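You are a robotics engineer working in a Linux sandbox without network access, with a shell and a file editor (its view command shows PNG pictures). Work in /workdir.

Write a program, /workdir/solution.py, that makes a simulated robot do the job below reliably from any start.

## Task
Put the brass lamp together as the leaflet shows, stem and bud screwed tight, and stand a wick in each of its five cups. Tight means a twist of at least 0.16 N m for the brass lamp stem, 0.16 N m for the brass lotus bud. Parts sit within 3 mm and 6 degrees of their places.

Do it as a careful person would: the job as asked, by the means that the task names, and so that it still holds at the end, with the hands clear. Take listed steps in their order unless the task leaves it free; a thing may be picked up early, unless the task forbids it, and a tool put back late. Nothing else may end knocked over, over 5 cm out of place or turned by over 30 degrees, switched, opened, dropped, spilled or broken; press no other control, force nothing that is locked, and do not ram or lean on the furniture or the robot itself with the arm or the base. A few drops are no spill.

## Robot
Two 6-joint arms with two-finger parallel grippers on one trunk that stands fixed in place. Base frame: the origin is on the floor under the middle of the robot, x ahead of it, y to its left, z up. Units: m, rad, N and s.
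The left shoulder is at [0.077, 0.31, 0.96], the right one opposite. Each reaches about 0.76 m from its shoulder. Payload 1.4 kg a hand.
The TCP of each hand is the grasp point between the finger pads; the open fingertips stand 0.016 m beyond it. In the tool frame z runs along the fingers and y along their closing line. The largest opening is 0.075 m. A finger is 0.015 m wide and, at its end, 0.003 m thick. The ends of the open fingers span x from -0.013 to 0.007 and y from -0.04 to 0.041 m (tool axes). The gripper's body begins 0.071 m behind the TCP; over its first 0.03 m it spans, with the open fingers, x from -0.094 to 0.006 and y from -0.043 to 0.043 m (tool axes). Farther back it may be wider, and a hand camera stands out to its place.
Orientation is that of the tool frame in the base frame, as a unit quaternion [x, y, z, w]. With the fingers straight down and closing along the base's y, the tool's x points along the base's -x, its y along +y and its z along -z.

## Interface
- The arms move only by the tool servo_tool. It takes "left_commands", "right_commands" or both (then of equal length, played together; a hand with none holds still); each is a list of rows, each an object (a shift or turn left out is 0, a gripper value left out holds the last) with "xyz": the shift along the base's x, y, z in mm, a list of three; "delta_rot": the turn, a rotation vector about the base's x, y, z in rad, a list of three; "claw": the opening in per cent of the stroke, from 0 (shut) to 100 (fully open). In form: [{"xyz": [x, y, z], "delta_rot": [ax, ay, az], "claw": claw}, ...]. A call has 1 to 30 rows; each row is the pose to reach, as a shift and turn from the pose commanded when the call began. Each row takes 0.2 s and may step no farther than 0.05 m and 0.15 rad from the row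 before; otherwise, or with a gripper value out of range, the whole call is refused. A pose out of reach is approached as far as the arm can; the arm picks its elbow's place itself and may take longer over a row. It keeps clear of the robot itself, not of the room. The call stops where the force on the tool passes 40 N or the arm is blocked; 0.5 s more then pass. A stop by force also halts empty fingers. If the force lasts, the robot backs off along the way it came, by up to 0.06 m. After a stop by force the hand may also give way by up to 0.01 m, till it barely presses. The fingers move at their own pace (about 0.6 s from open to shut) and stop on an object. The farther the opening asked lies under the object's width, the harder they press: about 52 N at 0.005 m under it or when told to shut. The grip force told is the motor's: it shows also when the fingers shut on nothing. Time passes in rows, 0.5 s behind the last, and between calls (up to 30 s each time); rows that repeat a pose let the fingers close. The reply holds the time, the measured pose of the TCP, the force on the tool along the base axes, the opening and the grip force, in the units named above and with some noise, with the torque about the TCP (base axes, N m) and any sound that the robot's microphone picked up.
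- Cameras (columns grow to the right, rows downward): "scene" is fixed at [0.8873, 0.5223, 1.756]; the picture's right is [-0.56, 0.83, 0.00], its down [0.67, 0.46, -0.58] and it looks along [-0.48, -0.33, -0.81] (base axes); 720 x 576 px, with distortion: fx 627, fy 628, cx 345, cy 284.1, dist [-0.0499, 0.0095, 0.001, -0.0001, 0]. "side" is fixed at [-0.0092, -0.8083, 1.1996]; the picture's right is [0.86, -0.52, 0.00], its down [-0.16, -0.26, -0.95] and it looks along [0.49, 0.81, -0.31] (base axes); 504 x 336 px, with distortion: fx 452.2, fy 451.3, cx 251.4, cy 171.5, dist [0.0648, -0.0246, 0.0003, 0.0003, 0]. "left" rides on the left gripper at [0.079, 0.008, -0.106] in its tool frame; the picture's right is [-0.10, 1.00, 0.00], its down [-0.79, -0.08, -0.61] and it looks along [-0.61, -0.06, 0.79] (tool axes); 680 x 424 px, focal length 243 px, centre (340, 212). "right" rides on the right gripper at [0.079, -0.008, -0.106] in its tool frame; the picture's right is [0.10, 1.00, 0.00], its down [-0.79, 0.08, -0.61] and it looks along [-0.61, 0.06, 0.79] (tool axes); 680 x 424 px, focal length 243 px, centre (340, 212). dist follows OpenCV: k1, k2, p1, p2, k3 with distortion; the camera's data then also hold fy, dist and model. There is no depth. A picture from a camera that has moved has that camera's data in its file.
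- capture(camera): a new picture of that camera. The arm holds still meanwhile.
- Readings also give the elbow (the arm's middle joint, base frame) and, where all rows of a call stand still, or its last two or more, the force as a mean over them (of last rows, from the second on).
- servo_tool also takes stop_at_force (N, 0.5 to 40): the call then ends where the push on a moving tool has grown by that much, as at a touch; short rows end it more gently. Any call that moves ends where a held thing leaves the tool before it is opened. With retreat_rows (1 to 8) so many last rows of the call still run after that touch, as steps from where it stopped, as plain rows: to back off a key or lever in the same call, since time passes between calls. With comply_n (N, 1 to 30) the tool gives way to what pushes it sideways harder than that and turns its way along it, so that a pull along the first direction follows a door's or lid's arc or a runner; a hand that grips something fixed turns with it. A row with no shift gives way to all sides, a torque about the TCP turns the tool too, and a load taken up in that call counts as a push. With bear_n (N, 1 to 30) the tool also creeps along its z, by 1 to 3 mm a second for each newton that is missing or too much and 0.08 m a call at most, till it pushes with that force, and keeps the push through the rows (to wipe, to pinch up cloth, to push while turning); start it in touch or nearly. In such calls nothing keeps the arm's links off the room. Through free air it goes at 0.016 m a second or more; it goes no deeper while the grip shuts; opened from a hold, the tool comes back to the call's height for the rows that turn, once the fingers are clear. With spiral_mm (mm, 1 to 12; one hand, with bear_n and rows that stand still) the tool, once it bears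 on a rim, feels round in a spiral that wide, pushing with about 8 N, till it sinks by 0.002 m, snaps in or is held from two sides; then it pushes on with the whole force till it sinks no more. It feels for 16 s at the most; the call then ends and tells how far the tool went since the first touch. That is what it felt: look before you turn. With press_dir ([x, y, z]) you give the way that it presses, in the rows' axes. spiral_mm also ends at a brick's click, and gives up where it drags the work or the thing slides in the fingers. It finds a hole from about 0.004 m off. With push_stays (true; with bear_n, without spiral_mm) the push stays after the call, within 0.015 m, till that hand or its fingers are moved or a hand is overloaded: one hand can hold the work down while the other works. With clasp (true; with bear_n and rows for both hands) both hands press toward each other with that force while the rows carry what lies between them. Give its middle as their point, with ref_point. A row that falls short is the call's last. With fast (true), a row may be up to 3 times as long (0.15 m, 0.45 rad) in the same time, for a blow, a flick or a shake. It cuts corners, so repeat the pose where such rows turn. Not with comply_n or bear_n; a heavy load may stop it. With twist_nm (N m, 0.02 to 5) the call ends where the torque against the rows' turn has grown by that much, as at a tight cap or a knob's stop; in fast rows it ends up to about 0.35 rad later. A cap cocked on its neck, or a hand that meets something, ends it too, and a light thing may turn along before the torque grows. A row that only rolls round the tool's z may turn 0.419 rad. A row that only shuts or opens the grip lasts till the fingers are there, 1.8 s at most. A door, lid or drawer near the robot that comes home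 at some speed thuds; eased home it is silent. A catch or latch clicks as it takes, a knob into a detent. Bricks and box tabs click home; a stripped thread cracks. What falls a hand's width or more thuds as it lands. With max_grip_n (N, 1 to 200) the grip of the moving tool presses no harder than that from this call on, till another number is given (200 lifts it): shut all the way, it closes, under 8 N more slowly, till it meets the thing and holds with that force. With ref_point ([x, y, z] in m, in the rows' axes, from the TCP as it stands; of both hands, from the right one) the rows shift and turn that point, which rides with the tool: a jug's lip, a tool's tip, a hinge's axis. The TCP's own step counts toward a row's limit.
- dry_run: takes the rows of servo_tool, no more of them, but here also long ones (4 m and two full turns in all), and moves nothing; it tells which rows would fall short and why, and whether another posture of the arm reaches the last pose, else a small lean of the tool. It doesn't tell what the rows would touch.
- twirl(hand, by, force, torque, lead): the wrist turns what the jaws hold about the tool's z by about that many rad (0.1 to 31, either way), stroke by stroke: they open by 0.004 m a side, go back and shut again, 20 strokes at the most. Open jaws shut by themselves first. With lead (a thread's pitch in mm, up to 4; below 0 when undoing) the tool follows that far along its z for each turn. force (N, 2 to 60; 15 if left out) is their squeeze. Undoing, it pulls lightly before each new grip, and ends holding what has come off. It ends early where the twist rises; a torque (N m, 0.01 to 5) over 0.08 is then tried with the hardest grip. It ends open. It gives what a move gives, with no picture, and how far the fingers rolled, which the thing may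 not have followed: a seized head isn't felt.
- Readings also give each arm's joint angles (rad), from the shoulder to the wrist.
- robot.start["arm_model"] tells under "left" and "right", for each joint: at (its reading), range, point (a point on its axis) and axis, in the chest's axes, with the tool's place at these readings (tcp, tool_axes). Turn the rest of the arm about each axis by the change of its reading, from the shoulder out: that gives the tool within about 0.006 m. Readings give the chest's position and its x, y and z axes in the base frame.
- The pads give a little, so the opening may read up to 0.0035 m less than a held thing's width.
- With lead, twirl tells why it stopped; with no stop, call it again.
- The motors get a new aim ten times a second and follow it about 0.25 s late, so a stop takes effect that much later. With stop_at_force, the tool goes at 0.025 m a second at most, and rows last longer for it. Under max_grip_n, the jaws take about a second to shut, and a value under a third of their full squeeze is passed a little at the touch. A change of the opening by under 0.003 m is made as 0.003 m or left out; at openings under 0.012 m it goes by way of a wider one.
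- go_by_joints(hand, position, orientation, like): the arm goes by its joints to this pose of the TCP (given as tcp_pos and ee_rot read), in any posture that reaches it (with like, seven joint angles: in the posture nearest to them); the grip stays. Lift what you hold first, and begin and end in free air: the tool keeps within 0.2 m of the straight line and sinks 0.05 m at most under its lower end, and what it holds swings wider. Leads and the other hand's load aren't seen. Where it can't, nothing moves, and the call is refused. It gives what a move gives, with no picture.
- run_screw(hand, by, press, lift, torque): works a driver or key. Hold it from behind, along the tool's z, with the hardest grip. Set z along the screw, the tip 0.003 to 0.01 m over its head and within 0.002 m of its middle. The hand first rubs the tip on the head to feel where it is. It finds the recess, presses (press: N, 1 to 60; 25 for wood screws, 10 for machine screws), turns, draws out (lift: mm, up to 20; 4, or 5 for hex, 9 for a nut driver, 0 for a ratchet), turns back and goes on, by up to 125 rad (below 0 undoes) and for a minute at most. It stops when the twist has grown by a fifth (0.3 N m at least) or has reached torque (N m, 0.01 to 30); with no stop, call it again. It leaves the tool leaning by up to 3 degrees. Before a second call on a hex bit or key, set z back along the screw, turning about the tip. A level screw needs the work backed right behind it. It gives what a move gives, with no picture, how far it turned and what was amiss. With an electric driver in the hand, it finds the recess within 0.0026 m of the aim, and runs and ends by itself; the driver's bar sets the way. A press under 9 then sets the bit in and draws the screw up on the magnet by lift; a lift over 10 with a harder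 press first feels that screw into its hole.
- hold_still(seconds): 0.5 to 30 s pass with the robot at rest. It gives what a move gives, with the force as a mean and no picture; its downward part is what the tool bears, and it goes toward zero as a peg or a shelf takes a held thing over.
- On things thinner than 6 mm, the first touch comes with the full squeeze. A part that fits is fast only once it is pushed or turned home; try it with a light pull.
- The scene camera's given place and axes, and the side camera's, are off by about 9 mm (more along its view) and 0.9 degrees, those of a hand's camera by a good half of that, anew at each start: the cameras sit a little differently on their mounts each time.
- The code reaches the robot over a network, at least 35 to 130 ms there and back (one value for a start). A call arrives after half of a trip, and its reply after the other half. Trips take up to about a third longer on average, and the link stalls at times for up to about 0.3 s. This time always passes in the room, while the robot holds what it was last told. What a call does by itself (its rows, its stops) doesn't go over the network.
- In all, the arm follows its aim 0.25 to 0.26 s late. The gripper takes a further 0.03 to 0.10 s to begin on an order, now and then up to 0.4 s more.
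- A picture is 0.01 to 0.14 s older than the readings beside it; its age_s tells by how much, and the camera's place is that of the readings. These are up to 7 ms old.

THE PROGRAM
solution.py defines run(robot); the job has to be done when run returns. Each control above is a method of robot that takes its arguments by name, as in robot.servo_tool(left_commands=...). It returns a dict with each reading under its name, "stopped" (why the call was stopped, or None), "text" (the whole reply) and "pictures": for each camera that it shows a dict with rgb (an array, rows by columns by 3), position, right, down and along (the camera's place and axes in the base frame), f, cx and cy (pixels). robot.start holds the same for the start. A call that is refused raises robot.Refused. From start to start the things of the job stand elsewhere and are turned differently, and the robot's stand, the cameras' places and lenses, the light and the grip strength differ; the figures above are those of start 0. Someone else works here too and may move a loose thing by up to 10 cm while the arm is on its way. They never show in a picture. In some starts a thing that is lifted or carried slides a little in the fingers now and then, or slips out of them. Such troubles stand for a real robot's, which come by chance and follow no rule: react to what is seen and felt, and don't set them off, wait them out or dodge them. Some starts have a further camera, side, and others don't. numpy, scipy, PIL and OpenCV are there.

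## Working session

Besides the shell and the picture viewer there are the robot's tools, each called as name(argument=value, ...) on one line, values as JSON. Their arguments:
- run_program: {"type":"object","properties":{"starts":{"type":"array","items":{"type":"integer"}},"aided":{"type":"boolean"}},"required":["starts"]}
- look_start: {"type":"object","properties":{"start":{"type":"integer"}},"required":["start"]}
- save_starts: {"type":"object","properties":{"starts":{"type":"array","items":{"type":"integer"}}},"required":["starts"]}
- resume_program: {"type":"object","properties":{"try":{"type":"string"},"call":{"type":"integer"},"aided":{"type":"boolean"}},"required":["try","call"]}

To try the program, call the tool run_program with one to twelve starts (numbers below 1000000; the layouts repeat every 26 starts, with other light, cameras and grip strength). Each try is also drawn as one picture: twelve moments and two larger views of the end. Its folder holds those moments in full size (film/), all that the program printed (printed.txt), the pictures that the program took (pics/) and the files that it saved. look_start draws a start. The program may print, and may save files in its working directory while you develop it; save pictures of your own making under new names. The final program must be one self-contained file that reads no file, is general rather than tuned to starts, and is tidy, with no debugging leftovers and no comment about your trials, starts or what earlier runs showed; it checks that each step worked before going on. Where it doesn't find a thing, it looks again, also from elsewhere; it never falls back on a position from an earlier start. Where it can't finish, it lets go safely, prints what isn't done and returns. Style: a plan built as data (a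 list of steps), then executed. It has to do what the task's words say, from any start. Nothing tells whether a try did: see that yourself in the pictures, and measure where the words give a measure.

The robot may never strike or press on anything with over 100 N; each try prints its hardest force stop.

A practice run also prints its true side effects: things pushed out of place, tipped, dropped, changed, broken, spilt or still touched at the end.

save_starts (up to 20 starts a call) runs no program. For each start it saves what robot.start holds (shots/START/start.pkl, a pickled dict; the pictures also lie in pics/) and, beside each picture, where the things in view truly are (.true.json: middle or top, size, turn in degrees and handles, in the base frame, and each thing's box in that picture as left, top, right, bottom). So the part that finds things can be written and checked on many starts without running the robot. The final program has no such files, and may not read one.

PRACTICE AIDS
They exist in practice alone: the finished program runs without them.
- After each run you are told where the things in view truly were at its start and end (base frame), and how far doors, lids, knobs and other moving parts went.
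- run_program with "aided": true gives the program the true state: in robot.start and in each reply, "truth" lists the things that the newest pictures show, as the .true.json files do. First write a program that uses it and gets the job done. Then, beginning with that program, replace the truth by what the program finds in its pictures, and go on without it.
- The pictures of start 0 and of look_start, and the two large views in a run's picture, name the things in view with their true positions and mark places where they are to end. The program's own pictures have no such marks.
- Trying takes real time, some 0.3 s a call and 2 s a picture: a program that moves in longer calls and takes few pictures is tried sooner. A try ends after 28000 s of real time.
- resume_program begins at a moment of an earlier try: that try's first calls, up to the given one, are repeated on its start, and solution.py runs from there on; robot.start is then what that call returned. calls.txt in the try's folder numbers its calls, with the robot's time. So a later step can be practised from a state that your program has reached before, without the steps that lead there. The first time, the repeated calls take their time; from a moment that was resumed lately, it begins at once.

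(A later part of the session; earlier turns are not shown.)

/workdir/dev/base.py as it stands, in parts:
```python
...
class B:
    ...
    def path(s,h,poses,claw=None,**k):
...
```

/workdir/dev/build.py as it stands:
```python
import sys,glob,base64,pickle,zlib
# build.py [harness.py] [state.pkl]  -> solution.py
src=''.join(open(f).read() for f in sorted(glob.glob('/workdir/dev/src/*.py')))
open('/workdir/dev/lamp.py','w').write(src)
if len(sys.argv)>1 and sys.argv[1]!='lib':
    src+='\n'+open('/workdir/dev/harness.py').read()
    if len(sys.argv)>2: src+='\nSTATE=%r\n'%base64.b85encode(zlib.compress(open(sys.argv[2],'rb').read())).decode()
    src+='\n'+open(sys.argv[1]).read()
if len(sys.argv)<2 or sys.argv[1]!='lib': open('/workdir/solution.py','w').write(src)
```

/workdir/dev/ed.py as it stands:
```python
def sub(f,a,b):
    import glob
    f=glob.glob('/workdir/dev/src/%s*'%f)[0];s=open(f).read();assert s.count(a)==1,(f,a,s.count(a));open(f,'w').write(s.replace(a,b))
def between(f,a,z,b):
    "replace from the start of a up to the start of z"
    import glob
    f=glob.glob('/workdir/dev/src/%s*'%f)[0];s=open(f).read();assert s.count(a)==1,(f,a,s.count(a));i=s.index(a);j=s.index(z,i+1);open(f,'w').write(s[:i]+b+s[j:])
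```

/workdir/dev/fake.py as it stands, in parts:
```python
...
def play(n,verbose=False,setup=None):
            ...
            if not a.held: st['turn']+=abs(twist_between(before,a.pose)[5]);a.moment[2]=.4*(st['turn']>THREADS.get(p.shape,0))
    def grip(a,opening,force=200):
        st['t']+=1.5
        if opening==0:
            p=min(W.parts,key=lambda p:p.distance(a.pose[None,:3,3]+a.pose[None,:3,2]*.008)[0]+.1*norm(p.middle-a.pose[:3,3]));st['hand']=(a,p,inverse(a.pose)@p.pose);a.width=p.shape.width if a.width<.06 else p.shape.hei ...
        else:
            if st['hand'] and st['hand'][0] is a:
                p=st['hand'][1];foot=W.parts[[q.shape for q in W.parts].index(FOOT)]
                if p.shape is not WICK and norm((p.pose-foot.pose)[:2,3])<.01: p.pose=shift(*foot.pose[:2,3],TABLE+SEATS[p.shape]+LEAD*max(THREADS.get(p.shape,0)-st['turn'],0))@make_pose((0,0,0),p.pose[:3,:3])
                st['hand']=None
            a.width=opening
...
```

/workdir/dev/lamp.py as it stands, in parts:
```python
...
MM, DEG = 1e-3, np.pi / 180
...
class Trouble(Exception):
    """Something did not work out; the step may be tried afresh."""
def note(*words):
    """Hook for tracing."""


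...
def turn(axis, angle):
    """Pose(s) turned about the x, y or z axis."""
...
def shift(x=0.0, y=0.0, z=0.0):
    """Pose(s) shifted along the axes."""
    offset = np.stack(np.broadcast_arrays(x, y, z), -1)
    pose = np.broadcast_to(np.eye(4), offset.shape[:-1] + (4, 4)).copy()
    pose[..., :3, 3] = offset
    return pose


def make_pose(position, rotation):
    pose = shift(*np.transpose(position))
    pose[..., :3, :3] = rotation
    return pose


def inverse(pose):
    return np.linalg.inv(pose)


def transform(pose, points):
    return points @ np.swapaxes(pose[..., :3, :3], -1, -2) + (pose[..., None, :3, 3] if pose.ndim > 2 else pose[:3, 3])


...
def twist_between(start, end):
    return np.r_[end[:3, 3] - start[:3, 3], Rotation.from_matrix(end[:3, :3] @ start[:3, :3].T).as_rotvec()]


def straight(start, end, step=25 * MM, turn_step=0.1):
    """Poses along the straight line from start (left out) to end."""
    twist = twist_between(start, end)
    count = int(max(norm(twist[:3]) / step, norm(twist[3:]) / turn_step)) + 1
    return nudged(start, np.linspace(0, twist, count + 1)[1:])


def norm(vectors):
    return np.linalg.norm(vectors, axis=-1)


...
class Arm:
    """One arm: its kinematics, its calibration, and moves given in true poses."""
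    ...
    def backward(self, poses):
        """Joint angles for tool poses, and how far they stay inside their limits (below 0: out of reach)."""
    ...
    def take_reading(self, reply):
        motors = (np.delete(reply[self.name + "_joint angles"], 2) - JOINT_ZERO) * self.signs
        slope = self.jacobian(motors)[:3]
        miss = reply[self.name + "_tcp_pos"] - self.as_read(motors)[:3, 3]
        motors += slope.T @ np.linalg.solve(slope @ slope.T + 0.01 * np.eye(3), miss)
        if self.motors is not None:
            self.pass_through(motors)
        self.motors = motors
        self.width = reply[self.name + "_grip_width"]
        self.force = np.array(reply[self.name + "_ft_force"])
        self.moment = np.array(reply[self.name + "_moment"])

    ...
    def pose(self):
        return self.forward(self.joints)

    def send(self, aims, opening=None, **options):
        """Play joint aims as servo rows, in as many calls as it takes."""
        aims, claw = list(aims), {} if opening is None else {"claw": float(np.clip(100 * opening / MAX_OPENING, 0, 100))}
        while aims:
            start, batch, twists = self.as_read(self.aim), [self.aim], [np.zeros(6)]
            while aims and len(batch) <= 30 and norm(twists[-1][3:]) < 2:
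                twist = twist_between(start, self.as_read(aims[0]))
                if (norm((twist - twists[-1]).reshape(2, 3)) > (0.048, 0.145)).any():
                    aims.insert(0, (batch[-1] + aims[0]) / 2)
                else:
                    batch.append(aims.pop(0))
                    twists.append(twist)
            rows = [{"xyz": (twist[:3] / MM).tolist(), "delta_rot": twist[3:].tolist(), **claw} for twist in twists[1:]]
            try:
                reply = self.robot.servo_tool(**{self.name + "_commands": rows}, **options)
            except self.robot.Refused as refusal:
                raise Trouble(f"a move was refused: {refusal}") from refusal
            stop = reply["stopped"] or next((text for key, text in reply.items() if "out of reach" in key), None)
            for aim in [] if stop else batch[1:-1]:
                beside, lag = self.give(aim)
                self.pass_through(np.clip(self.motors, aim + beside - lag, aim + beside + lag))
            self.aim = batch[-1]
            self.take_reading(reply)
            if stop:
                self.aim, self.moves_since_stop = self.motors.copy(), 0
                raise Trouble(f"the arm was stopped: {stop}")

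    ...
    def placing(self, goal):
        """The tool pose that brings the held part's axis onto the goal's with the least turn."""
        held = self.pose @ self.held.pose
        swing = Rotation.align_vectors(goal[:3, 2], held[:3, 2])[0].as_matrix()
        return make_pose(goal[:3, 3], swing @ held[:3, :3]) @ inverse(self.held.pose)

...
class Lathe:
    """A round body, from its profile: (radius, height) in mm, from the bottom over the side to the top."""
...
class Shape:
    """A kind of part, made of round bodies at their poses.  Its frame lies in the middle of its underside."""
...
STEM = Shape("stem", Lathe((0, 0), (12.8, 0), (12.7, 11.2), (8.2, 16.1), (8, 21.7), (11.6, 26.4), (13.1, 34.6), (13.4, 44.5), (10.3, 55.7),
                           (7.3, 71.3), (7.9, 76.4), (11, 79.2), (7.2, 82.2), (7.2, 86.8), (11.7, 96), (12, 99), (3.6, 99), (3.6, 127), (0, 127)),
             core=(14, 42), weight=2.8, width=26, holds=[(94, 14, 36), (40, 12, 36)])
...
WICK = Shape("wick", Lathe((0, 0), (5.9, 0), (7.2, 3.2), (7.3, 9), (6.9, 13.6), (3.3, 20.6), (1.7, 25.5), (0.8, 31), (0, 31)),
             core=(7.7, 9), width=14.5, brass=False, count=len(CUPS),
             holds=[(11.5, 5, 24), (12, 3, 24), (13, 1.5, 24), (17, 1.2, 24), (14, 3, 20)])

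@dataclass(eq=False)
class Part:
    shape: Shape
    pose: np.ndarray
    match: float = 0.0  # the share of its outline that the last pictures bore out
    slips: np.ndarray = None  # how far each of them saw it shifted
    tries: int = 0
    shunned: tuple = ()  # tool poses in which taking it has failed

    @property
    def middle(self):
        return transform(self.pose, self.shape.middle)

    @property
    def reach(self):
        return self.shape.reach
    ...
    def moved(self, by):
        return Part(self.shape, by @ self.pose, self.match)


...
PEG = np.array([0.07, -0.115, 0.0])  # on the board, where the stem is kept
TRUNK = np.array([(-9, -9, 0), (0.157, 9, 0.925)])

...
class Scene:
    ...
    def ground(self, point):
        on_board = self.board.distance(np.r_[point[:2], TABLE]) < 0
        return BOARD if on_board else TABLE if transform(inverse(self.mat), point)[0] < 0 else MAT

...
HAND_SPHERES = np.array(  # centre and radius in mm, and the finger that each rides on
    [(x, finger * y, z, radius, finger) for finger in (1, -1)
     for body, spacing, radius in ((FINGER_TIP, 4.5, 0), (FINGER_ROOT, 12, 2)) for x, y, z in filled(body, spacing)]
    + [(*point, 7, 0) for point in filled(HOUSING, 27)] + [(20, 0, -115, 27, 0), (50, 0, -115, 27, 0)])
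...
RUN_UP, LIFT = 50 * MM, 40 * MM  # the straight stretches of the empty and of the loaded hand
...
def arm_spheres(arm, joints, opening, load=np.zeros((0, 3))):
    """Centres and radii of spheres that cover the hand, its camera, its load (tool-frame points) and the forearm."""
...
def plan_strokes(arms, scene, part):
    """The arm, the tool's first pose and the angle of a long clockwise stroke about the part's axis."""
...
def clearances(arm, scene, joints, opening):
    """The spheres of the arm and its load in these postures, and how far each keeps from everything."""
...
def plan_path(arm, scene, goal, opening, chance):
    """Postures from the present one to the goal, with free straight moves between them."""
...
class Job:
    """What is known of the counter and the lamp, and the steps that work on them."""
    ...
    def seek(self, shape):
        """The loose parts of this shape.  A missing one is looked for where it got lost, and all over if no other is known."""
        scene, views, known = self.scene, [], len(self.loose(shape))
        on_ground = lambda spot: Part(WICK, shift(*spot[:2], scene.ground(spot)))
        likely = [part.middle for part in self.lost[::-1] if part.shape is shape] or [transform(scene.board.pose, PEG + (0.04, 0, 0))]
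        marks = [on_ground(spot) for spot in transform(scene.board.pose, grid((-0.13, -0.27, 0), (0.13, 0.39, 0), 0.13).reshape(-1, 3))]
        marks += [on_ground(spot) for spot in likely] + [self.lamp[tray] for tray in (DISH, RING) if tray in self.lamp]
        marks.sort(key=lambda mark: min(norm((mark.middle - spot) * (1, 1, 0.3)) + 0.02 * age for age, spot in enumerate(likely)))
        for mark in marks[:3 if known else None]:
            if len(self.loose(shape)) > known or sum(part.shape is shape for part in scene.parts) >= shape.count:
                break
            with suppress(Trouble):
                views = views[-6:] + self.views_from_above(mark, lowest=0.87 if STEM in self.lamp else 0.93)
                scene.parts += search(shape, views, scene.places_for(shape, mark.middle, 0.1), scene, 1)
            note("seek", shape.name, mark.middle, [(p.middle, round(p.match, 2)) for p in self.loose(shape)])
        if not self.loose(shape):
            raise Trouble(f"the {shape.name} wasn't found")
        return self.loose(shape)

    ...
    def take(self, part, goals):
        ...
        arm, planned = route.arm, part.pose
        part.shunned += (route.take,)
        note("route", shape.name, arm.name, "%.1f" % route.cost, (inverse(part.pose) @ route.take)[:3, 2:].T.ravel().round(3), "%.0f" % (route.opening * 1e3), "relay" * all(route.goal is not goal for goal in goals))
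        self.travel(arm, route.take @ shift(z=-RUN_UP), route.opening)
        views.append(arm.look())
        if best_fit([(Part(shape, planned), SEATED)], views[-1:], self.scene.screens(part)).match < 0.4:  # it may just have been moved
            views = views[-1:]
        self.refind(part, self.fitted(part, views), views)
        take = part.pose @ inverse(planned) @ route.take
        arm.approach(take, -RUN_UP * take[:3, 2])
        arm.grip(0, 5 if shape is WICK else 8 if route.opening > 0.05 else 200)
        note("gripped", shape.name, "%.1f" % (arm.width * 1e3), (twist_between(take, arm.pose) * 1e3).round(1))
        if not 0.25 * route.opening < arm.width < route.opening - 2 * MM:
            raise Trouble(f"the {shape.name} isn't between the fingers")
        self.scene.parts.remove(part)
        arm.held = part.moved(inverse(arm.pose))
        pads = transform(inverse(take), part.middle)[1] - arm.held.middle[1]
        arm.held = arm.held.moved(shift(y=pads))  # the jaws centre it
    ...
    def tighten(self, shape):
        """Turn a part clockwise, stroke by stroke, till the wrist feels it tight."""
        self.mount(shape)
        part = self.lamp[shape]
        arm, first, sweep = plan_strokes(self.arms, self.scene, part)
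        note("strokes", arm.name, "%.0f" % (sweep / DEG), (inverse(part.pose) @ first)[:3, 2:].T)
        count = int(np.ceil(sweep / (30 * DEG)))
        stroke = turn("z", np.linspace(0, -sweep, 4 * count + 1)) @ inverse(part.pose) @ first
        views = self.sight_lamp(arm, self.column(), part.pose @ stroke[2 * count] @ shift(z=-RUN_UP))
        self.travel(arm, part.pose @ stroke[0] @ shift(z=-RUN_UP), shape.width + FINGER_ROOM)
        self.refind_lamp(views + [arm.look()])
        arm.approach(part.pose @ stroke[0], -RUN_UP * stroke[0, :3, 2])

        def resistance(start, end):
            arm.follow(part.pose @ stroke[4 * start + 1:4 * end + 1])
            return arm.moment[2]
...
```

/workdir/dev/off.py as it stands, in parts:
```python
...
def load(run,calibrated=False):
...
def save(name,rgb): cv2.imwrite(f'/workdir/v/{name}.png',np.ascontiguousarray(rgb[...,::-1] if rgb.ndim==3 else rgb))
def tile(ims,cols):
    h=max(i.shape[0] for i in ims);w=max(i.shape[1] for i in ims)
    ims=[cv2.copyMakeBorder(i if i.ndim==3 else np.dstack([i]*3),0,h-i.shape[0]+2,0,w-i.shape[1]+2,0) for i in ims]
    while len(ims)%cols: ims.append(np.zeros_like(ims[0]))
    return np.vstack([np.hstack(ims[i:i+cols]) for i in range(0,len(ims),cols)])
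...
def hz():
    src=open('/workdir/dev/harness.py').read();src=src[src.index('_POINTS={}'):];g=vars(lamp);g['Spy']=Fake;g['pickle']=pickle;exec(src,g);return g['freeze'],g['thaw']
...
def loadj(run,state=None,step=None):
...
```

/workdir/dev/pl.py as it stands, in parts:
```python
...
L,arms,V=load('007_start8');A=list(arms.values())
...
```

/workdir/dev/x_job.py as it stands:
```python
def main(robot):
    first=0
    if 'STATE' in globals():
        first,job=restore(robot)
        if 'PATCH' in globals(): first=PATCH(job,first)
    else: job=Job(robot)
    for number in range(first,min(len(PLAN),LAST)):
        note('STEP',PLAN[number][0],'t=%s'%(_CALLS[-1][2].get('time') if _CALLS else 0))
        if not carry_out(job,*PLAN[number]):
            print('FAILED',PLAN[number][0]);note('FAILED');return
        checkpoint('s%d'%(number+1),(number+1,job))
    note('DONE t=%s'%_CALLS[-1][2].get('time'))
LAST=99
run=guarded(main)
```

```bash
cd /workdir/dev; s(){ echo "== $1"; awk -F'[][]' -v a=$2 -v b=$3 '$2>=a && $2<=b' ../runs/026_start$1/out.txt | grep -v "adjust\|move" | cut -c1-150; }; s 61 58 110; cat > /tmp/a.py <<'EOF'
from off import *
L,job,V=loadj('026_start61',step=2)
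for v in V[19:34]:
    print(v.id,v.call,[(t['name'][:16],t.get('middle'),t.get('tilt')) for t in (v.truth or []) if 'dish' in t['name'] or 'foot' in t['name']])
print([t for t in V[22].truth if 'dish' in t['name']])
save('d61',tile([cv2.resize(V[i].rgb,None,fx=.7,fy=.7,interpolation=cv2.INTER_AREA) for i in (20,21,22,25,26,28)],3))
EOF
export OMP_NUM_THREADS=1; cp /tmp/a.py a_tmp.py; python a_tmp.py
```

```text
== 61
[58] spot dish [0.5396 0.0124 0.761 ] 0.15 0.58 1 0.85
[58] spot dish [0.5046 0.0404 0.768 ] 0.12 0.33 18 0.85
[58] spot dish [ 0.5536 -0.0086  0.761 ] 0.12 0.81 12 0.77
[58] spot dish [0.4906 0.0404 0.782 ] 0.12 0.46 13 0.83
[58] spot dish [0.5256 0.0264 0.761 ] 0.11 0.60 30 0.83
[58] seek dish [0.5416 0.0284 0.7655] [(array([0.5435, 0.0007, 0.7715]), np.float64(0.58))]
[65] refind dish [ 0.3 -0.2 -0.8 -5.  -8.8 -7.4] tilt 0 match 0.27 colour 0.71 [22, 23]
[69] refind dish [-0.3  5.1 -5.4 -7.9  2.5  2.7] tilt 1 match 0.34 colour 0.72 [22, 23, 24, 25]
[69] TROUBLE put the dish on the foot the dish is no longer there
[77] spot dish [0.5275 0.0127 0.761 ] 0.16 0.35 16 0.83
[77] spot dish [0.5485 0.0127 0.761 ] 0.12 0.75 1 0.86
[77] seek dish [0.5435 0.0007 0.7655] []
[81] spot dish [0.5326 0.0194 0.761 ] 0.23 0.34 24 0.87
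[81] spot dish [0.5466 0.0054 0.761 ] 0.17 0.74 0 0.88
[81] spot dish [0.5186 0.0404 0.768 ] 0.16 0.26 18 0.90
[81] spot dish [0.5396 0.0404 0.761 ] 0.12 0.25 19 0.93
[81] spot dish [0.5046 0.0544 0.782 ] 0.11 0.24 20 0.86
[81] spot dish [ 0.5326 -0.0086  0.761 ] 0.10 0.35 18 0.83
[81] seek dish [0.5416 0.0284 0.7655] []
[85] spot dish [0.5402 0.011  0.761 ] 0.20 0.56 6 0.85
[85] spot dish [0.5262 0.025  0.761 ] 0.18 0.29 15 0.85
[85] spot dish [0.5612 0.004  0.761 ] 0.15 0.93 7 0.91
[85] seek dish [0.5002 0.048  0.7655] [(array([0.5591, 0.0108, 0.762 ]), np.float64(0.93))]
[92] refind dish [-2.  -1.4  2.7  0.5 21.7  5.1] tilt 8 match 0.92 colour 0.95 [32, 33]
[92] route dish right 1.4 [ 0.696  0.123 -0.707 -0.005 -0.001  0.022] 35 
[94] refind dish [ 0.1 -0.2  1.3 -0.1 -0.7  7.6] tilt 8 match 0.91 colour 0.94 [32, 33, 34]
[95] approach [ 1.  -0.8  0.2 -0.1  0.7  1.6]
[96] approach [ 0.4  0.6 -1.  -0.2 -0.3 -0.4]
[97] gripped dish 23.4 [-0.2 -0.5  1.   0.3 -0.9  1.2]
[103] lamp [  0.1  -0.1   0.7   3.3 -13.6 -20. ] match 0.86 [35, 36]
[103] held dish [ 0.3  0.5 -0.7  1.4  3.1  1.3] match 0.82 w 23.1 [36]
[105] lamp [-2.  -0.7 -0.4  2.5 -2.5  0.4] match 0.86 [35, 36, 37]
[105] held dish [ 0.1 -0.1 -0.1  1.5 -2.1 -0. ] match 0.87 w 23.1 [37]
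[105] stud [ 0.   0.   0.   2.9 -2.9  0.1] 0.85 [ 1.2  0.5 22.1]
[106] thread 8 [-4.  -0.1 -1.4] [1.1 0.2 0.2]
[107] thread 8 [-0.1  0.4 -5.5] [-0.8 -1.3 -3. ]
[108] thread 8 [  1.3  -0.  -26.6] [-0.1  0.1  1.2]
[109] lamp [ 0.6 -0.2 -0.3  0.8  0.5  1.6] match 0.88 [35, 36, 38]
[109] held dish [ 0.1  0.   0.1 -2.2  2.6 -0. ] match 0.91 w 23.1 [38]
[109] stud [-0.   0.   0.   0.9  0.3  0.3] 0.88 [  0.2   0.9 -26.3]
19 43 [('brass lamp foot', None, 0), ('brass drip dish', None, 0)]
20 56 [('brass lamp foot', None, 0), ('brass drip dish', None, 8)]
21 58 [('brass lamp foot', None, 0), ('brass drip dish', None, 8)]
22 63 [('brass lamp foot', None, 0), ('brass drip dish', None, 8)]
23 65 [('brass lamp foot', None, 0), ('brass drip dish', None, 8)]
24 67 [('brass lamp foot', None, 0), ('brass drip dish', None, 8)]
25 69 [('brass lamp foot', None, 0), ('brass drip dish', None, 8)]
26 75 [('brass lamp foot', None, 0), ('brass drip dish', None, 8)]
27 77 [('brass lamp foot', None, 0), ('brass drip dish', None, 8)]
28 79 [('brass lamp foot', None, 0), ('brass drip dish', None, 8)]
29 81 [('brass lamp foot', None, 0), ('brass drip dish', None, 8)]
30 83 [('brass lamp foot', None, 0), ('brass drip dish', None, 8)]
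31 85 [('brass lamp foot', None, 0), ('brass drip dish', None, 8)]
32 90 [('brass lamp foot', None, 0), ('brass drip dish', None, 8)]
33 92 [('brass lamp foot', None, 0), ('brass drip dish', None, 8)]
[{'name': 'brass drip dish', 'centre': [0.56, 0.016, 0.763], 'size': [0.12, 0.12, 0.014], 'yaw': -171.0, 'tilt': 8, 'foot_top_z': [0.747, 0.779]}]
```

View /workdir/v/d61.png

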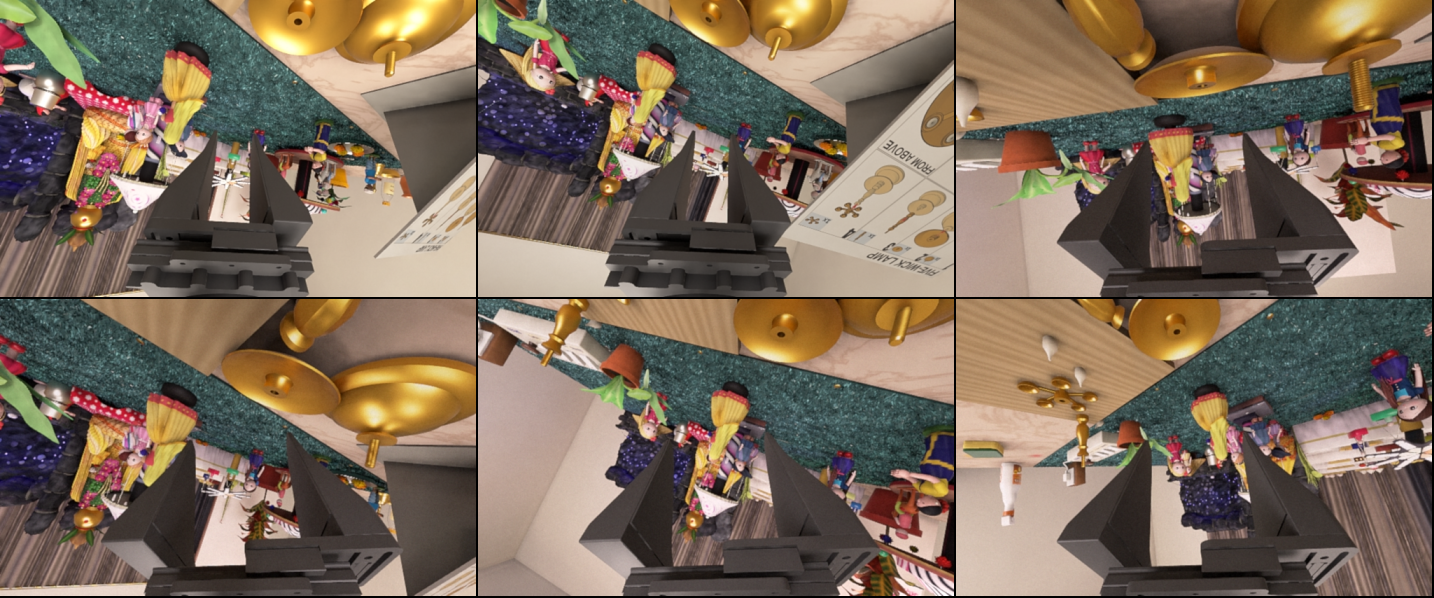

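```bash
cd /workdir/dev; cat > a_tmp.py <<'EOF'
from off import *
L,job,V=loadj('026_start57',step=4)
sc=job.scene;part=job.lamp[STEM]
arm,first,sweep=plan_strokes(job.arms,sc,part)
print(arm.name,sweep/DEG,first)
goal,sl=arm.backward(first@shift(z=-RUN_UP));print('goal',goal,sl,'now',arm.joints,'lim',arm.low,arm.high)
c,g=clearances(arm,sc,goal[None],.036);k=np.argsort(g[0])[:6];print(k,g[0,k],c[0,k],len(HAND_SPHERES))
print({n:b for n,b in sc.fixtures.items()},sc.mat)
for s in range(6):
    arm.motors=V[41].reading-0
    try: print(len(plan_path(arm,sc,goal,.036,np.random.default_rng(s))))
    except Trouble as t: print(t)
print(V[41].joints)
EOF
export OMP_NUM_THREADS=1; python a_tmp.py; s(){ echo "== $1"; awk -F'[][]' -v a=$2 -v b=$3 '$2>=a && $2<=b' ../runs/026_start$1/out.txt | grep -v "adjust" | cut -c1-150; }; s 69 462 480; s 62 545 560; s 62 418 433
```

```text
left 130.0 [[ 0.168 -0.985 -0.045  0.389]
 [-0.951 -0.174  0.255  0.306]
 [-0.259  0.    -0.966  0.907]
 [ 0.     0.     0.     1.   ]]
goal [-0.023  0.221  0.099 -0.254  0.257 -1.775] 0.2332017954728485 now [-0.506 -0.034  0.736 -1.199  0.755 -0.496] lim [-3.019 -1.536 -1.181 -3.107 -1.536 -2.059] [ 2.583  2.059  1.484 -0.035  1.536  2.059]
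[  2  94 101   9  10 102] [0.015 0.015 0.016 0.016 0.017 0.017] [[0.372 0.301 0.942]
 [0.407 0.307 0.942]
 [0.408 0.303 0.941]
 [0.373 0.297 0.941]
 [0.372 0.302 0.946]
 [0.407 0.308 0.946]] 231
{'counter': array([[-9.  , -9.  ,  0.  ],
       [ 9.  ,  9.  ,  0.75]]), 'mat': array([[ 0.   , -9.   ,  0.   ],
       [ 9.   ,  9.   ,  0.756]]), 'figures': array([[ 0.037, -9.   ,  0.   ],
       [ 9.   ,  9.   ,  0.93 ]]), 'display': array([[ 0.141, -9.   ,  0.   ],
       [ 9.   ,  9.   ,  1.4  ]]), 'sponge': array([[-0.239, -9.   ,  0.   ],
       [ 9.   , -0.42 ,  0.785]]), 'leaflet': array([[-0.264,  0.375,  0.   ],
       [ 9.   ,  9.   ,  1.02 ]])} [[1.    0.    0.    0.543]
 [0.    1.    0.    0.026]
 [0.    0.    1.    0.   ]
 [0.    0.    0.    1.   ]]
3
3
3
3
3
3
[-0.689  0.38   0.332 -0.42   0.596  1.4  ]
== 69
[463] lamp [-0.1 -0.4  0.2  3.3 -1.5  1. ] match 0.89 [143, 144]
[463] ring [-0.9  0.1  0.5  5.2 -1.1  1. ] match 0.89
[465] turn 38.2 0.22 [ 0.  1.  0. -0. -5. 25.] [ 3.3 -0.6  2.8] 25.8
[466] turn 38.6 0.60 [ -2.   1.   0. -15.   6.  59.] [ 2.7 -2.5  3.3] 25.5
[469] checkpoint s8
[469] STEP stand wick 1 in a cup t=796.1
[469] move left [0.15 0.56 1.07] 3
[470] move right [ 0.4036 -0.2011  0.8039] 2
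[472] move right [ 0.3756 -0.1593  0.8124] 2
[474] refind wick [  1.8  -0.6   0.4 -31.2  -3.5 -29.6] tilt 93 match 0.82 colour 0.98 [145, 146]
[474] route wick right 4.3 [ 0.342 -0.94   0.    -0.004  0.012  0.016] 24 
[474] move right [ 0.3943 -0.1897  0.8194] 2
[476] refind wick [  -1.6   -0.4    0.3 -217.5 1225.5   90. ] tilt 94 match 0.79 colour 0.98 [145, 146, 147]
[476] TROUBLE stand wick 1 in a cup a pose is out of reach
[480] move right [ 0.15 -0.56  1.07] 2
== 62
[545] move right [0.2903 0.0032 0.8142] 2
[548] refind wick [  -2.3   -2.5    5.5  109.1 -278.9  169.5] tilt 115 match 0.74 colour 0.96 [164, 165]
[548] move right [0.2804 0.0216 0.8035] 2
[550] move right [0.301  0.0237 0.8148] 2
[552] refind wick [  1.1  -2.1   2.8  -6.8  93.2 -25.9] tilt 93 match 0.93 colour 0.98 [164, 165, 166, 167]
[552] route wick right 14.8 [ 0.966 -0.     0.259 -0.013  0.     0.009] 24 relay
[552] move right [0.2776 0.0095 0.8187] 2
[554] refind wick [ 0.6 -1.1 -1.8 -1.   9.3  3.8] tilt 92 match 0.94 colour 0.97 [164, 165, 166, 167, 168]
[555] approach [ -8.5  -7.   -9.6 -29.9  28.8  -0.1]
[555] TROUBLE stand wick 5 in a cup the hand is blocked
[560] move right [0.2829 0.0188 0.8126] 2
== 62
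[418] lamp [-0.2 -0.8 -0.3  0.6 -2.5 -0.5] match 0.87 [127, 128]
[418] ring [-0.3 -0.6  0.4  2.9 -0.6 -2.5] match 0.88
[420] turn 38.9 0.46 [ 2. -0.  1. -6. -6. 49.] [ 0.9 -3.1  1.5] 25.6
[423] checkpoint s8
[423] STEP stand wick 1 in a cup t=795.6
[423] move left [ 0.2957 -0.0456  0.8145] 3
[425] move left [0.2942 0.0508 0.7919] 2
[427] refind wick [  0.3  -3.2  -3.1  -2.3  58.7 -39.9] tilt 91 match 0.77 colour 0.99 [129, 130]
[427] route wick left 10.0 [ 0.985 -0.174  0.    -0.011  0.002  0.016] 24 
[427] move left [ 0.2629 -0.0069  0.8169] 3
[430] refind wick [  -3.4    5.5   -3.4  -12.6 -128.3   53.1] tilt 98 match 0.67 colour 0.99 [129, 130, 131]
[430] spot wick [0.2683 0.0098 0.7615] 0.29 0.69 99 0.99
[430] spot wick [0.3208 0.0223 0.754 ] 0.15 0.47 99 0.90
[430] spot wick [0.2383 0.0123 0.754 ] 0.14 0.44 24 0.97
[430] spot wick [ 0.2633 -0.0127  0.7565] 0.14 0.31 0 0.88
[430] spot wick [0.3008 0.0023 0.769 ] 0.14 0.36 0 0.92
[430] spot wick [ 0.2958 -0.1152  0.769 ] 0.13 0.61 82 0.80
[430] spot wick [ 0.2233 -0.0602  0.759 ] 0.13 0.34 35 0.95
[430] spot wick [ 0.1683 -0.0477  0.764 ] 0.13 0.35 48 0.99
[430] spot wick [ 0.2983 -0.0152  0.769 ] 0.12 0.39 92 0.88
[431] TROUBLE stand wick 1 in a cup the arm was stopped: row 2 (row 2: the arm would meet the robot's body; short by 0.007 m and 0.07 rad)
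```

```bash
cd /workdir/dev; grep -l "robot's body" ../runs/02*/out.txt; cat > a_tmp.py <<'EOF'
from off import *
import re
for f in sorted(glob.glob('/workdir/runs/02[3-6]*/out.txt')):
    t=open(f).read();ev=[int(m) for m in re.findall(r"\[(\d+)\] TROUBLE[^\n]*(?:robot's body|hand is blocked)",t)]
    if not ev: continue
    run=f.split('/')[3];L=pickle.load(open(f.replace('out.txt','log.pkl'),'rb'));job=hz()[1](open(glob.glob(f'/workdir/runs/{run}/state_s2_*')[0],'rb').read(),None)[1]
    for c in ev:
        n,k,o=L['calls'][c-1];h=[x for x in k if 'commands' in x][0].split('_')[0];arm=job.arms[h=='right'];arm.take_reading(o)
        cs,r=arm_spheres(arm,arm.motors[None],arm.width);cs=transform(shift(*arm.base)@inverse(arm.stand),cs[0])
        near=(abs(cs[:,1])<.2);i=np.argsort(np.where(near,cs[:,0]-r,9))[:1]
        print(run,c,h,str(o['stopped'])[:70],'|',[k for k in o if 'reach' in k or 'short' in k]);print('   tcp',o[h+'_tcp_pos'],'z',arm.pose[:3,2],'x',arm.pose[:3,0],'q',arm.motors,'nearest',i,cs[i],r[i],'F',o[h+'_ft_force'])
        print('   hand',cs[-7],'wrist',cs[-6],'elbow',cs[-1],'cam',cs[231:235].mean(0))
EOF
export OMP_NUM_THREADS=1; python a_tmp.py
```

```text
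../runs/024_start19/out.txt
../runs/024_start5/out.txt
../runs/025_start73/out.txt
../runs/026_start62/out.txt
023_start4 281 right None | []
   tcp [0.5746, -0.1968, 0.785] z [ 0.218 -0.212 -0.953] x [ 0.152 -0.957  0.247] q [ 0.363  1.066 -0.496 -0.723 -0.269 -1.435] nearest [240] [[ 0.339 -0.194  1.071]] [0.045] F [-5.0, -1.0, 3.5]
   hand [ 0.528 -0.122  0.933] wrist [ 0.518 -0.126  1.006] elbow [ 0.295 -0.211  1.088] cam [ 0.572 -0.254  0.921]
024_start19 536 right None | ['right hand out of reach, approached as far as the arm can']
   tcp [0.2516, 0.1008, 0.8198] z [-0.047 -0.333 -0.942] x [ 0.993 -0.122 -0.006] q [ 1.241  1.028 -0.611 -0.161 -0.049 -1.737] nearest [241] [[ 0.14  -0.067  1.096]] [0.045] F [-0.3, -2.4, 1.0]
   hand [0.214 0.15  0.98 ] wrist [0.22  0.168 1.052] elbow [ 0.14  -0.067  1.096] cam [0.344 0.124 0.927]
024_start5 470 left None | ['left hand out of reach, approached as far as the arm can']
   tcp [0.3107, -0.029, 0.8321] z [ 0.679  0.024 -0.733] x [-0.612  0.57  -0.548] q [-1.124  0.522  0.301 -1.195  0.639 -0.445] nearest [241] [[0.125 0.163 1.189]] [0.045] F [0.4, -0.1, 0.2]
   hand [ 0.228 -0.051  0.981] wrist [ 0.216 -0.027  1.05 ] elbow [0.125 0.163 1.189] cam [0.192 0.023 0.866]
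025_start73 505 left None | ['left hand out of reach, approached as far as the arm can']
   tcp [0.2788, -0.147, 0.8155] z [ 0.329  0.003 -0.944] x [0.944 0.005 0.329] q [-1.293  0.825 -0.145 -0.838  0.29   1.869] nearest [241] [[0.119 0.094 1.139]] [0.045] F [1.1, -1.6, 0.4]
   hand [ 0.184 -0.136  0.959] wrist [ 0.181 -0.125  1.032] elbow [0.119 0.094 1.139] cam [ 0.321 -0.145  0.945]
026_start62 431 left None | ['left hand out of reach, approached as far as the arm can']
   tcp [0.2545, -0.005, 0.8168] z [ 0.059  0.191 -0.98 ] x [0.994 0.082 0.076] q [-1.181  0.575  0.218 -0.649  0.132  1.829] nearest [241] [[0.122 0.149 1.182]] [0.045] F [2.1, -3.2, -0.8]
   hand [ 0.2   -0.04   0.976] wrist [ 0.204 -0.05   1.049] elbow [0.122 0.149 1.182] cam [ 0.335 -0.026  0.932]
026_start62 555 right None | []
   tcp [0.2754, 0.0146, 0.78] z [-0.186  0.008 -0.983] x [-0.978 -0.098  0.184] q [ 0.808  0.882 -0.128 -0.605  0.201  0.719] nearest [241] [[ 0.215 -0.138  1.128]] [0.045] F [1.4, -0.7, 5.2]
   hand [0.359 0.013 0.93 ] wrist [0.366 0.021 1.004] elbow [ 0.215 -0.138  1.128] cam [0.219 0.002 0.906]
```

```bash
cd /workdir/dev; cat > /tmp/e4.py <<'EOF'
import sys;sys.path.insert(0,'/workdir/dev')
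from ed import *
sub('50','(0.157, 9, 0.925)','(0.168, 9, 0.925)')
sub('00','''def straight(start''','''def swung(pose, goal):
    """The pose brought onto the goal's origin and z axis with the least turn."""
    return make_pose(goal[:3, 3], Rotation.align_vectors(goal[:3, 2], pose[:3, 2])[0].as_matrix() @ pose[:3, :3])


def straight(start''')
between('10','''        held = self.pose @ self.held.pose
        swing''','''    def grip(''','''        return swung(self.pose @ self.held.pose, goal) @ inverse(self.held.pose)

''')
sub('70','''        take = part.pose @ inverse(planned) @ route.take
''','''        take = swung(planned, part.pose) @ inverse(planned) @ route.take
        if norm(twist_between(route.take, take)[3:]) > 20 * DEG:
            raise Trouble(f"the {shape.name} lies otherwise than it seemed")
''')
sub('70','''        count = int(np.ceil(sweep / (30 * DEG)))
''','''        part.shunned += (first,)
        count = int(np.ceil(sweep / (30 * DEG)))
''')
sub('70','''        on_ground = lambda spot: Part(WICK, shift(*spot[:2], scene.ground(spot)))''','''        on_ground = lambda spot: Part(PATCH, shift(*spot[:2], scene.ground(spot)))''')
sub('40','''

@dataclass(eq=False)
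class Part:''','''PATCH = Shape("place", Lathe((0, 0), (80, 0), (80, 15), (0, 15)), core=(80, 0))  # as much of the counter as is searched at one look


@dataclass(eq=False)
class Part:''')
sub('40','tool poses in which taking it has failed','tool poses that have been tried on it')
EOF
python /tmp/e4.py; cat > x_drop.py <<'EOF'
exec_job=None
_send=Arm.send; _take=Job.take
_D=dict(count=None,seen=set(),rng=None)
CHANCE={'dish':.45,'stem':.6,'ring':.6,'bud':.6,'wick':.15}
def _take2(self,part,goals):
    _D['count']=None
    r=_take(self,part,goals);name=part.shape.name
    if _D['rng'] is None: _D['rng']=np.random.default_rng(int(abs(self.arms[0].offset).sum()*1e7))
    if (name=='wick' or name not in _D['seen']) and _D['rng'].random()<CHANCE[name]: _D['count']=int(_D['rng'].choice([0,0,0,1,1,2]))
    _D['seen'].add(name)
    return r
def _send2(arm,aims,opening=None,**o):
    if arm.held and opening is None and len(aims)>3 and _D['count'] is not None:
        _D['count']-=1
        if _D['count']<0:
            _D['count']=None;k=int(_D['rng'].integers(2,len(aims)+1));n=arm.held.shape.name
            aims=list(aims[:k]);_send(arm,aims[:-2] or aims[:1]);_send(arm,aims[-2:]+aims[-1:]*2,arm.width+.012)
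            note('INJECT',n,(arm.pose@arm.held.pose)[:3,3],'tilt %.0f'%(arm.held.moved(arm.pose).tilt/DEG))
            _send(arm,aims[-1:]*3);_send(arm,aims[-1:],0)
            raise Trouble('test drop of the '+n)
    _send(arm,aims,opening,**o)
Arm.send=_send2;Job.take=_take2
EOF
cat x_job.py >> x_drop.py; sed -i '1d' x_drop.py; python build.py lib; export OMP_NUM_THREADS=1 OPENBLAS_NUM_THREADS=1; (timeout 560 python fake.py 10 18 21 23 13 > /tmp/f1.txt 2>&1 &) ; timeout 560 python fake.py 3 4 11 17 19 > /tmp/f2.txt 2>&1; sleep 20; cat /tmp/f1.txt /tmp/f2.txt
```

```text
10 ok sim 975 pics 153 cpu 72 relays 0
      PRINT stand wick 3 in a cup: there is no free path
18 ok sim 1054 pics 181 cpu 65 relays 0
21 ok sim 1087 pics 191 cpu 72 relays 0
23 ok sim 994 pics 155 cpu 111 relays 0
13 ok sim 996 pics 153 cpu 64 relays 0
 3 ok sim 968 pics 167 cpu 81 relays 0
 4 ok sim 1010 pics 157 cpu 85 relays 1
11 ok sim 1065 pics 187 cpu 100 relays 1
17 ok sim 1026 pics 177 cpu 87 relays 1
19 ok sim 1048 pics 161 cpu 79 relays 3
```

```bash
cd /workdir/dev; python build.py x_drop.py && rm -rf src_bak8 && cp -r src src_bak8; rm -rf ../runs/0{0,1}*/pics ../runs/02[0-5]*/pics
```

```text
(no output)
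```

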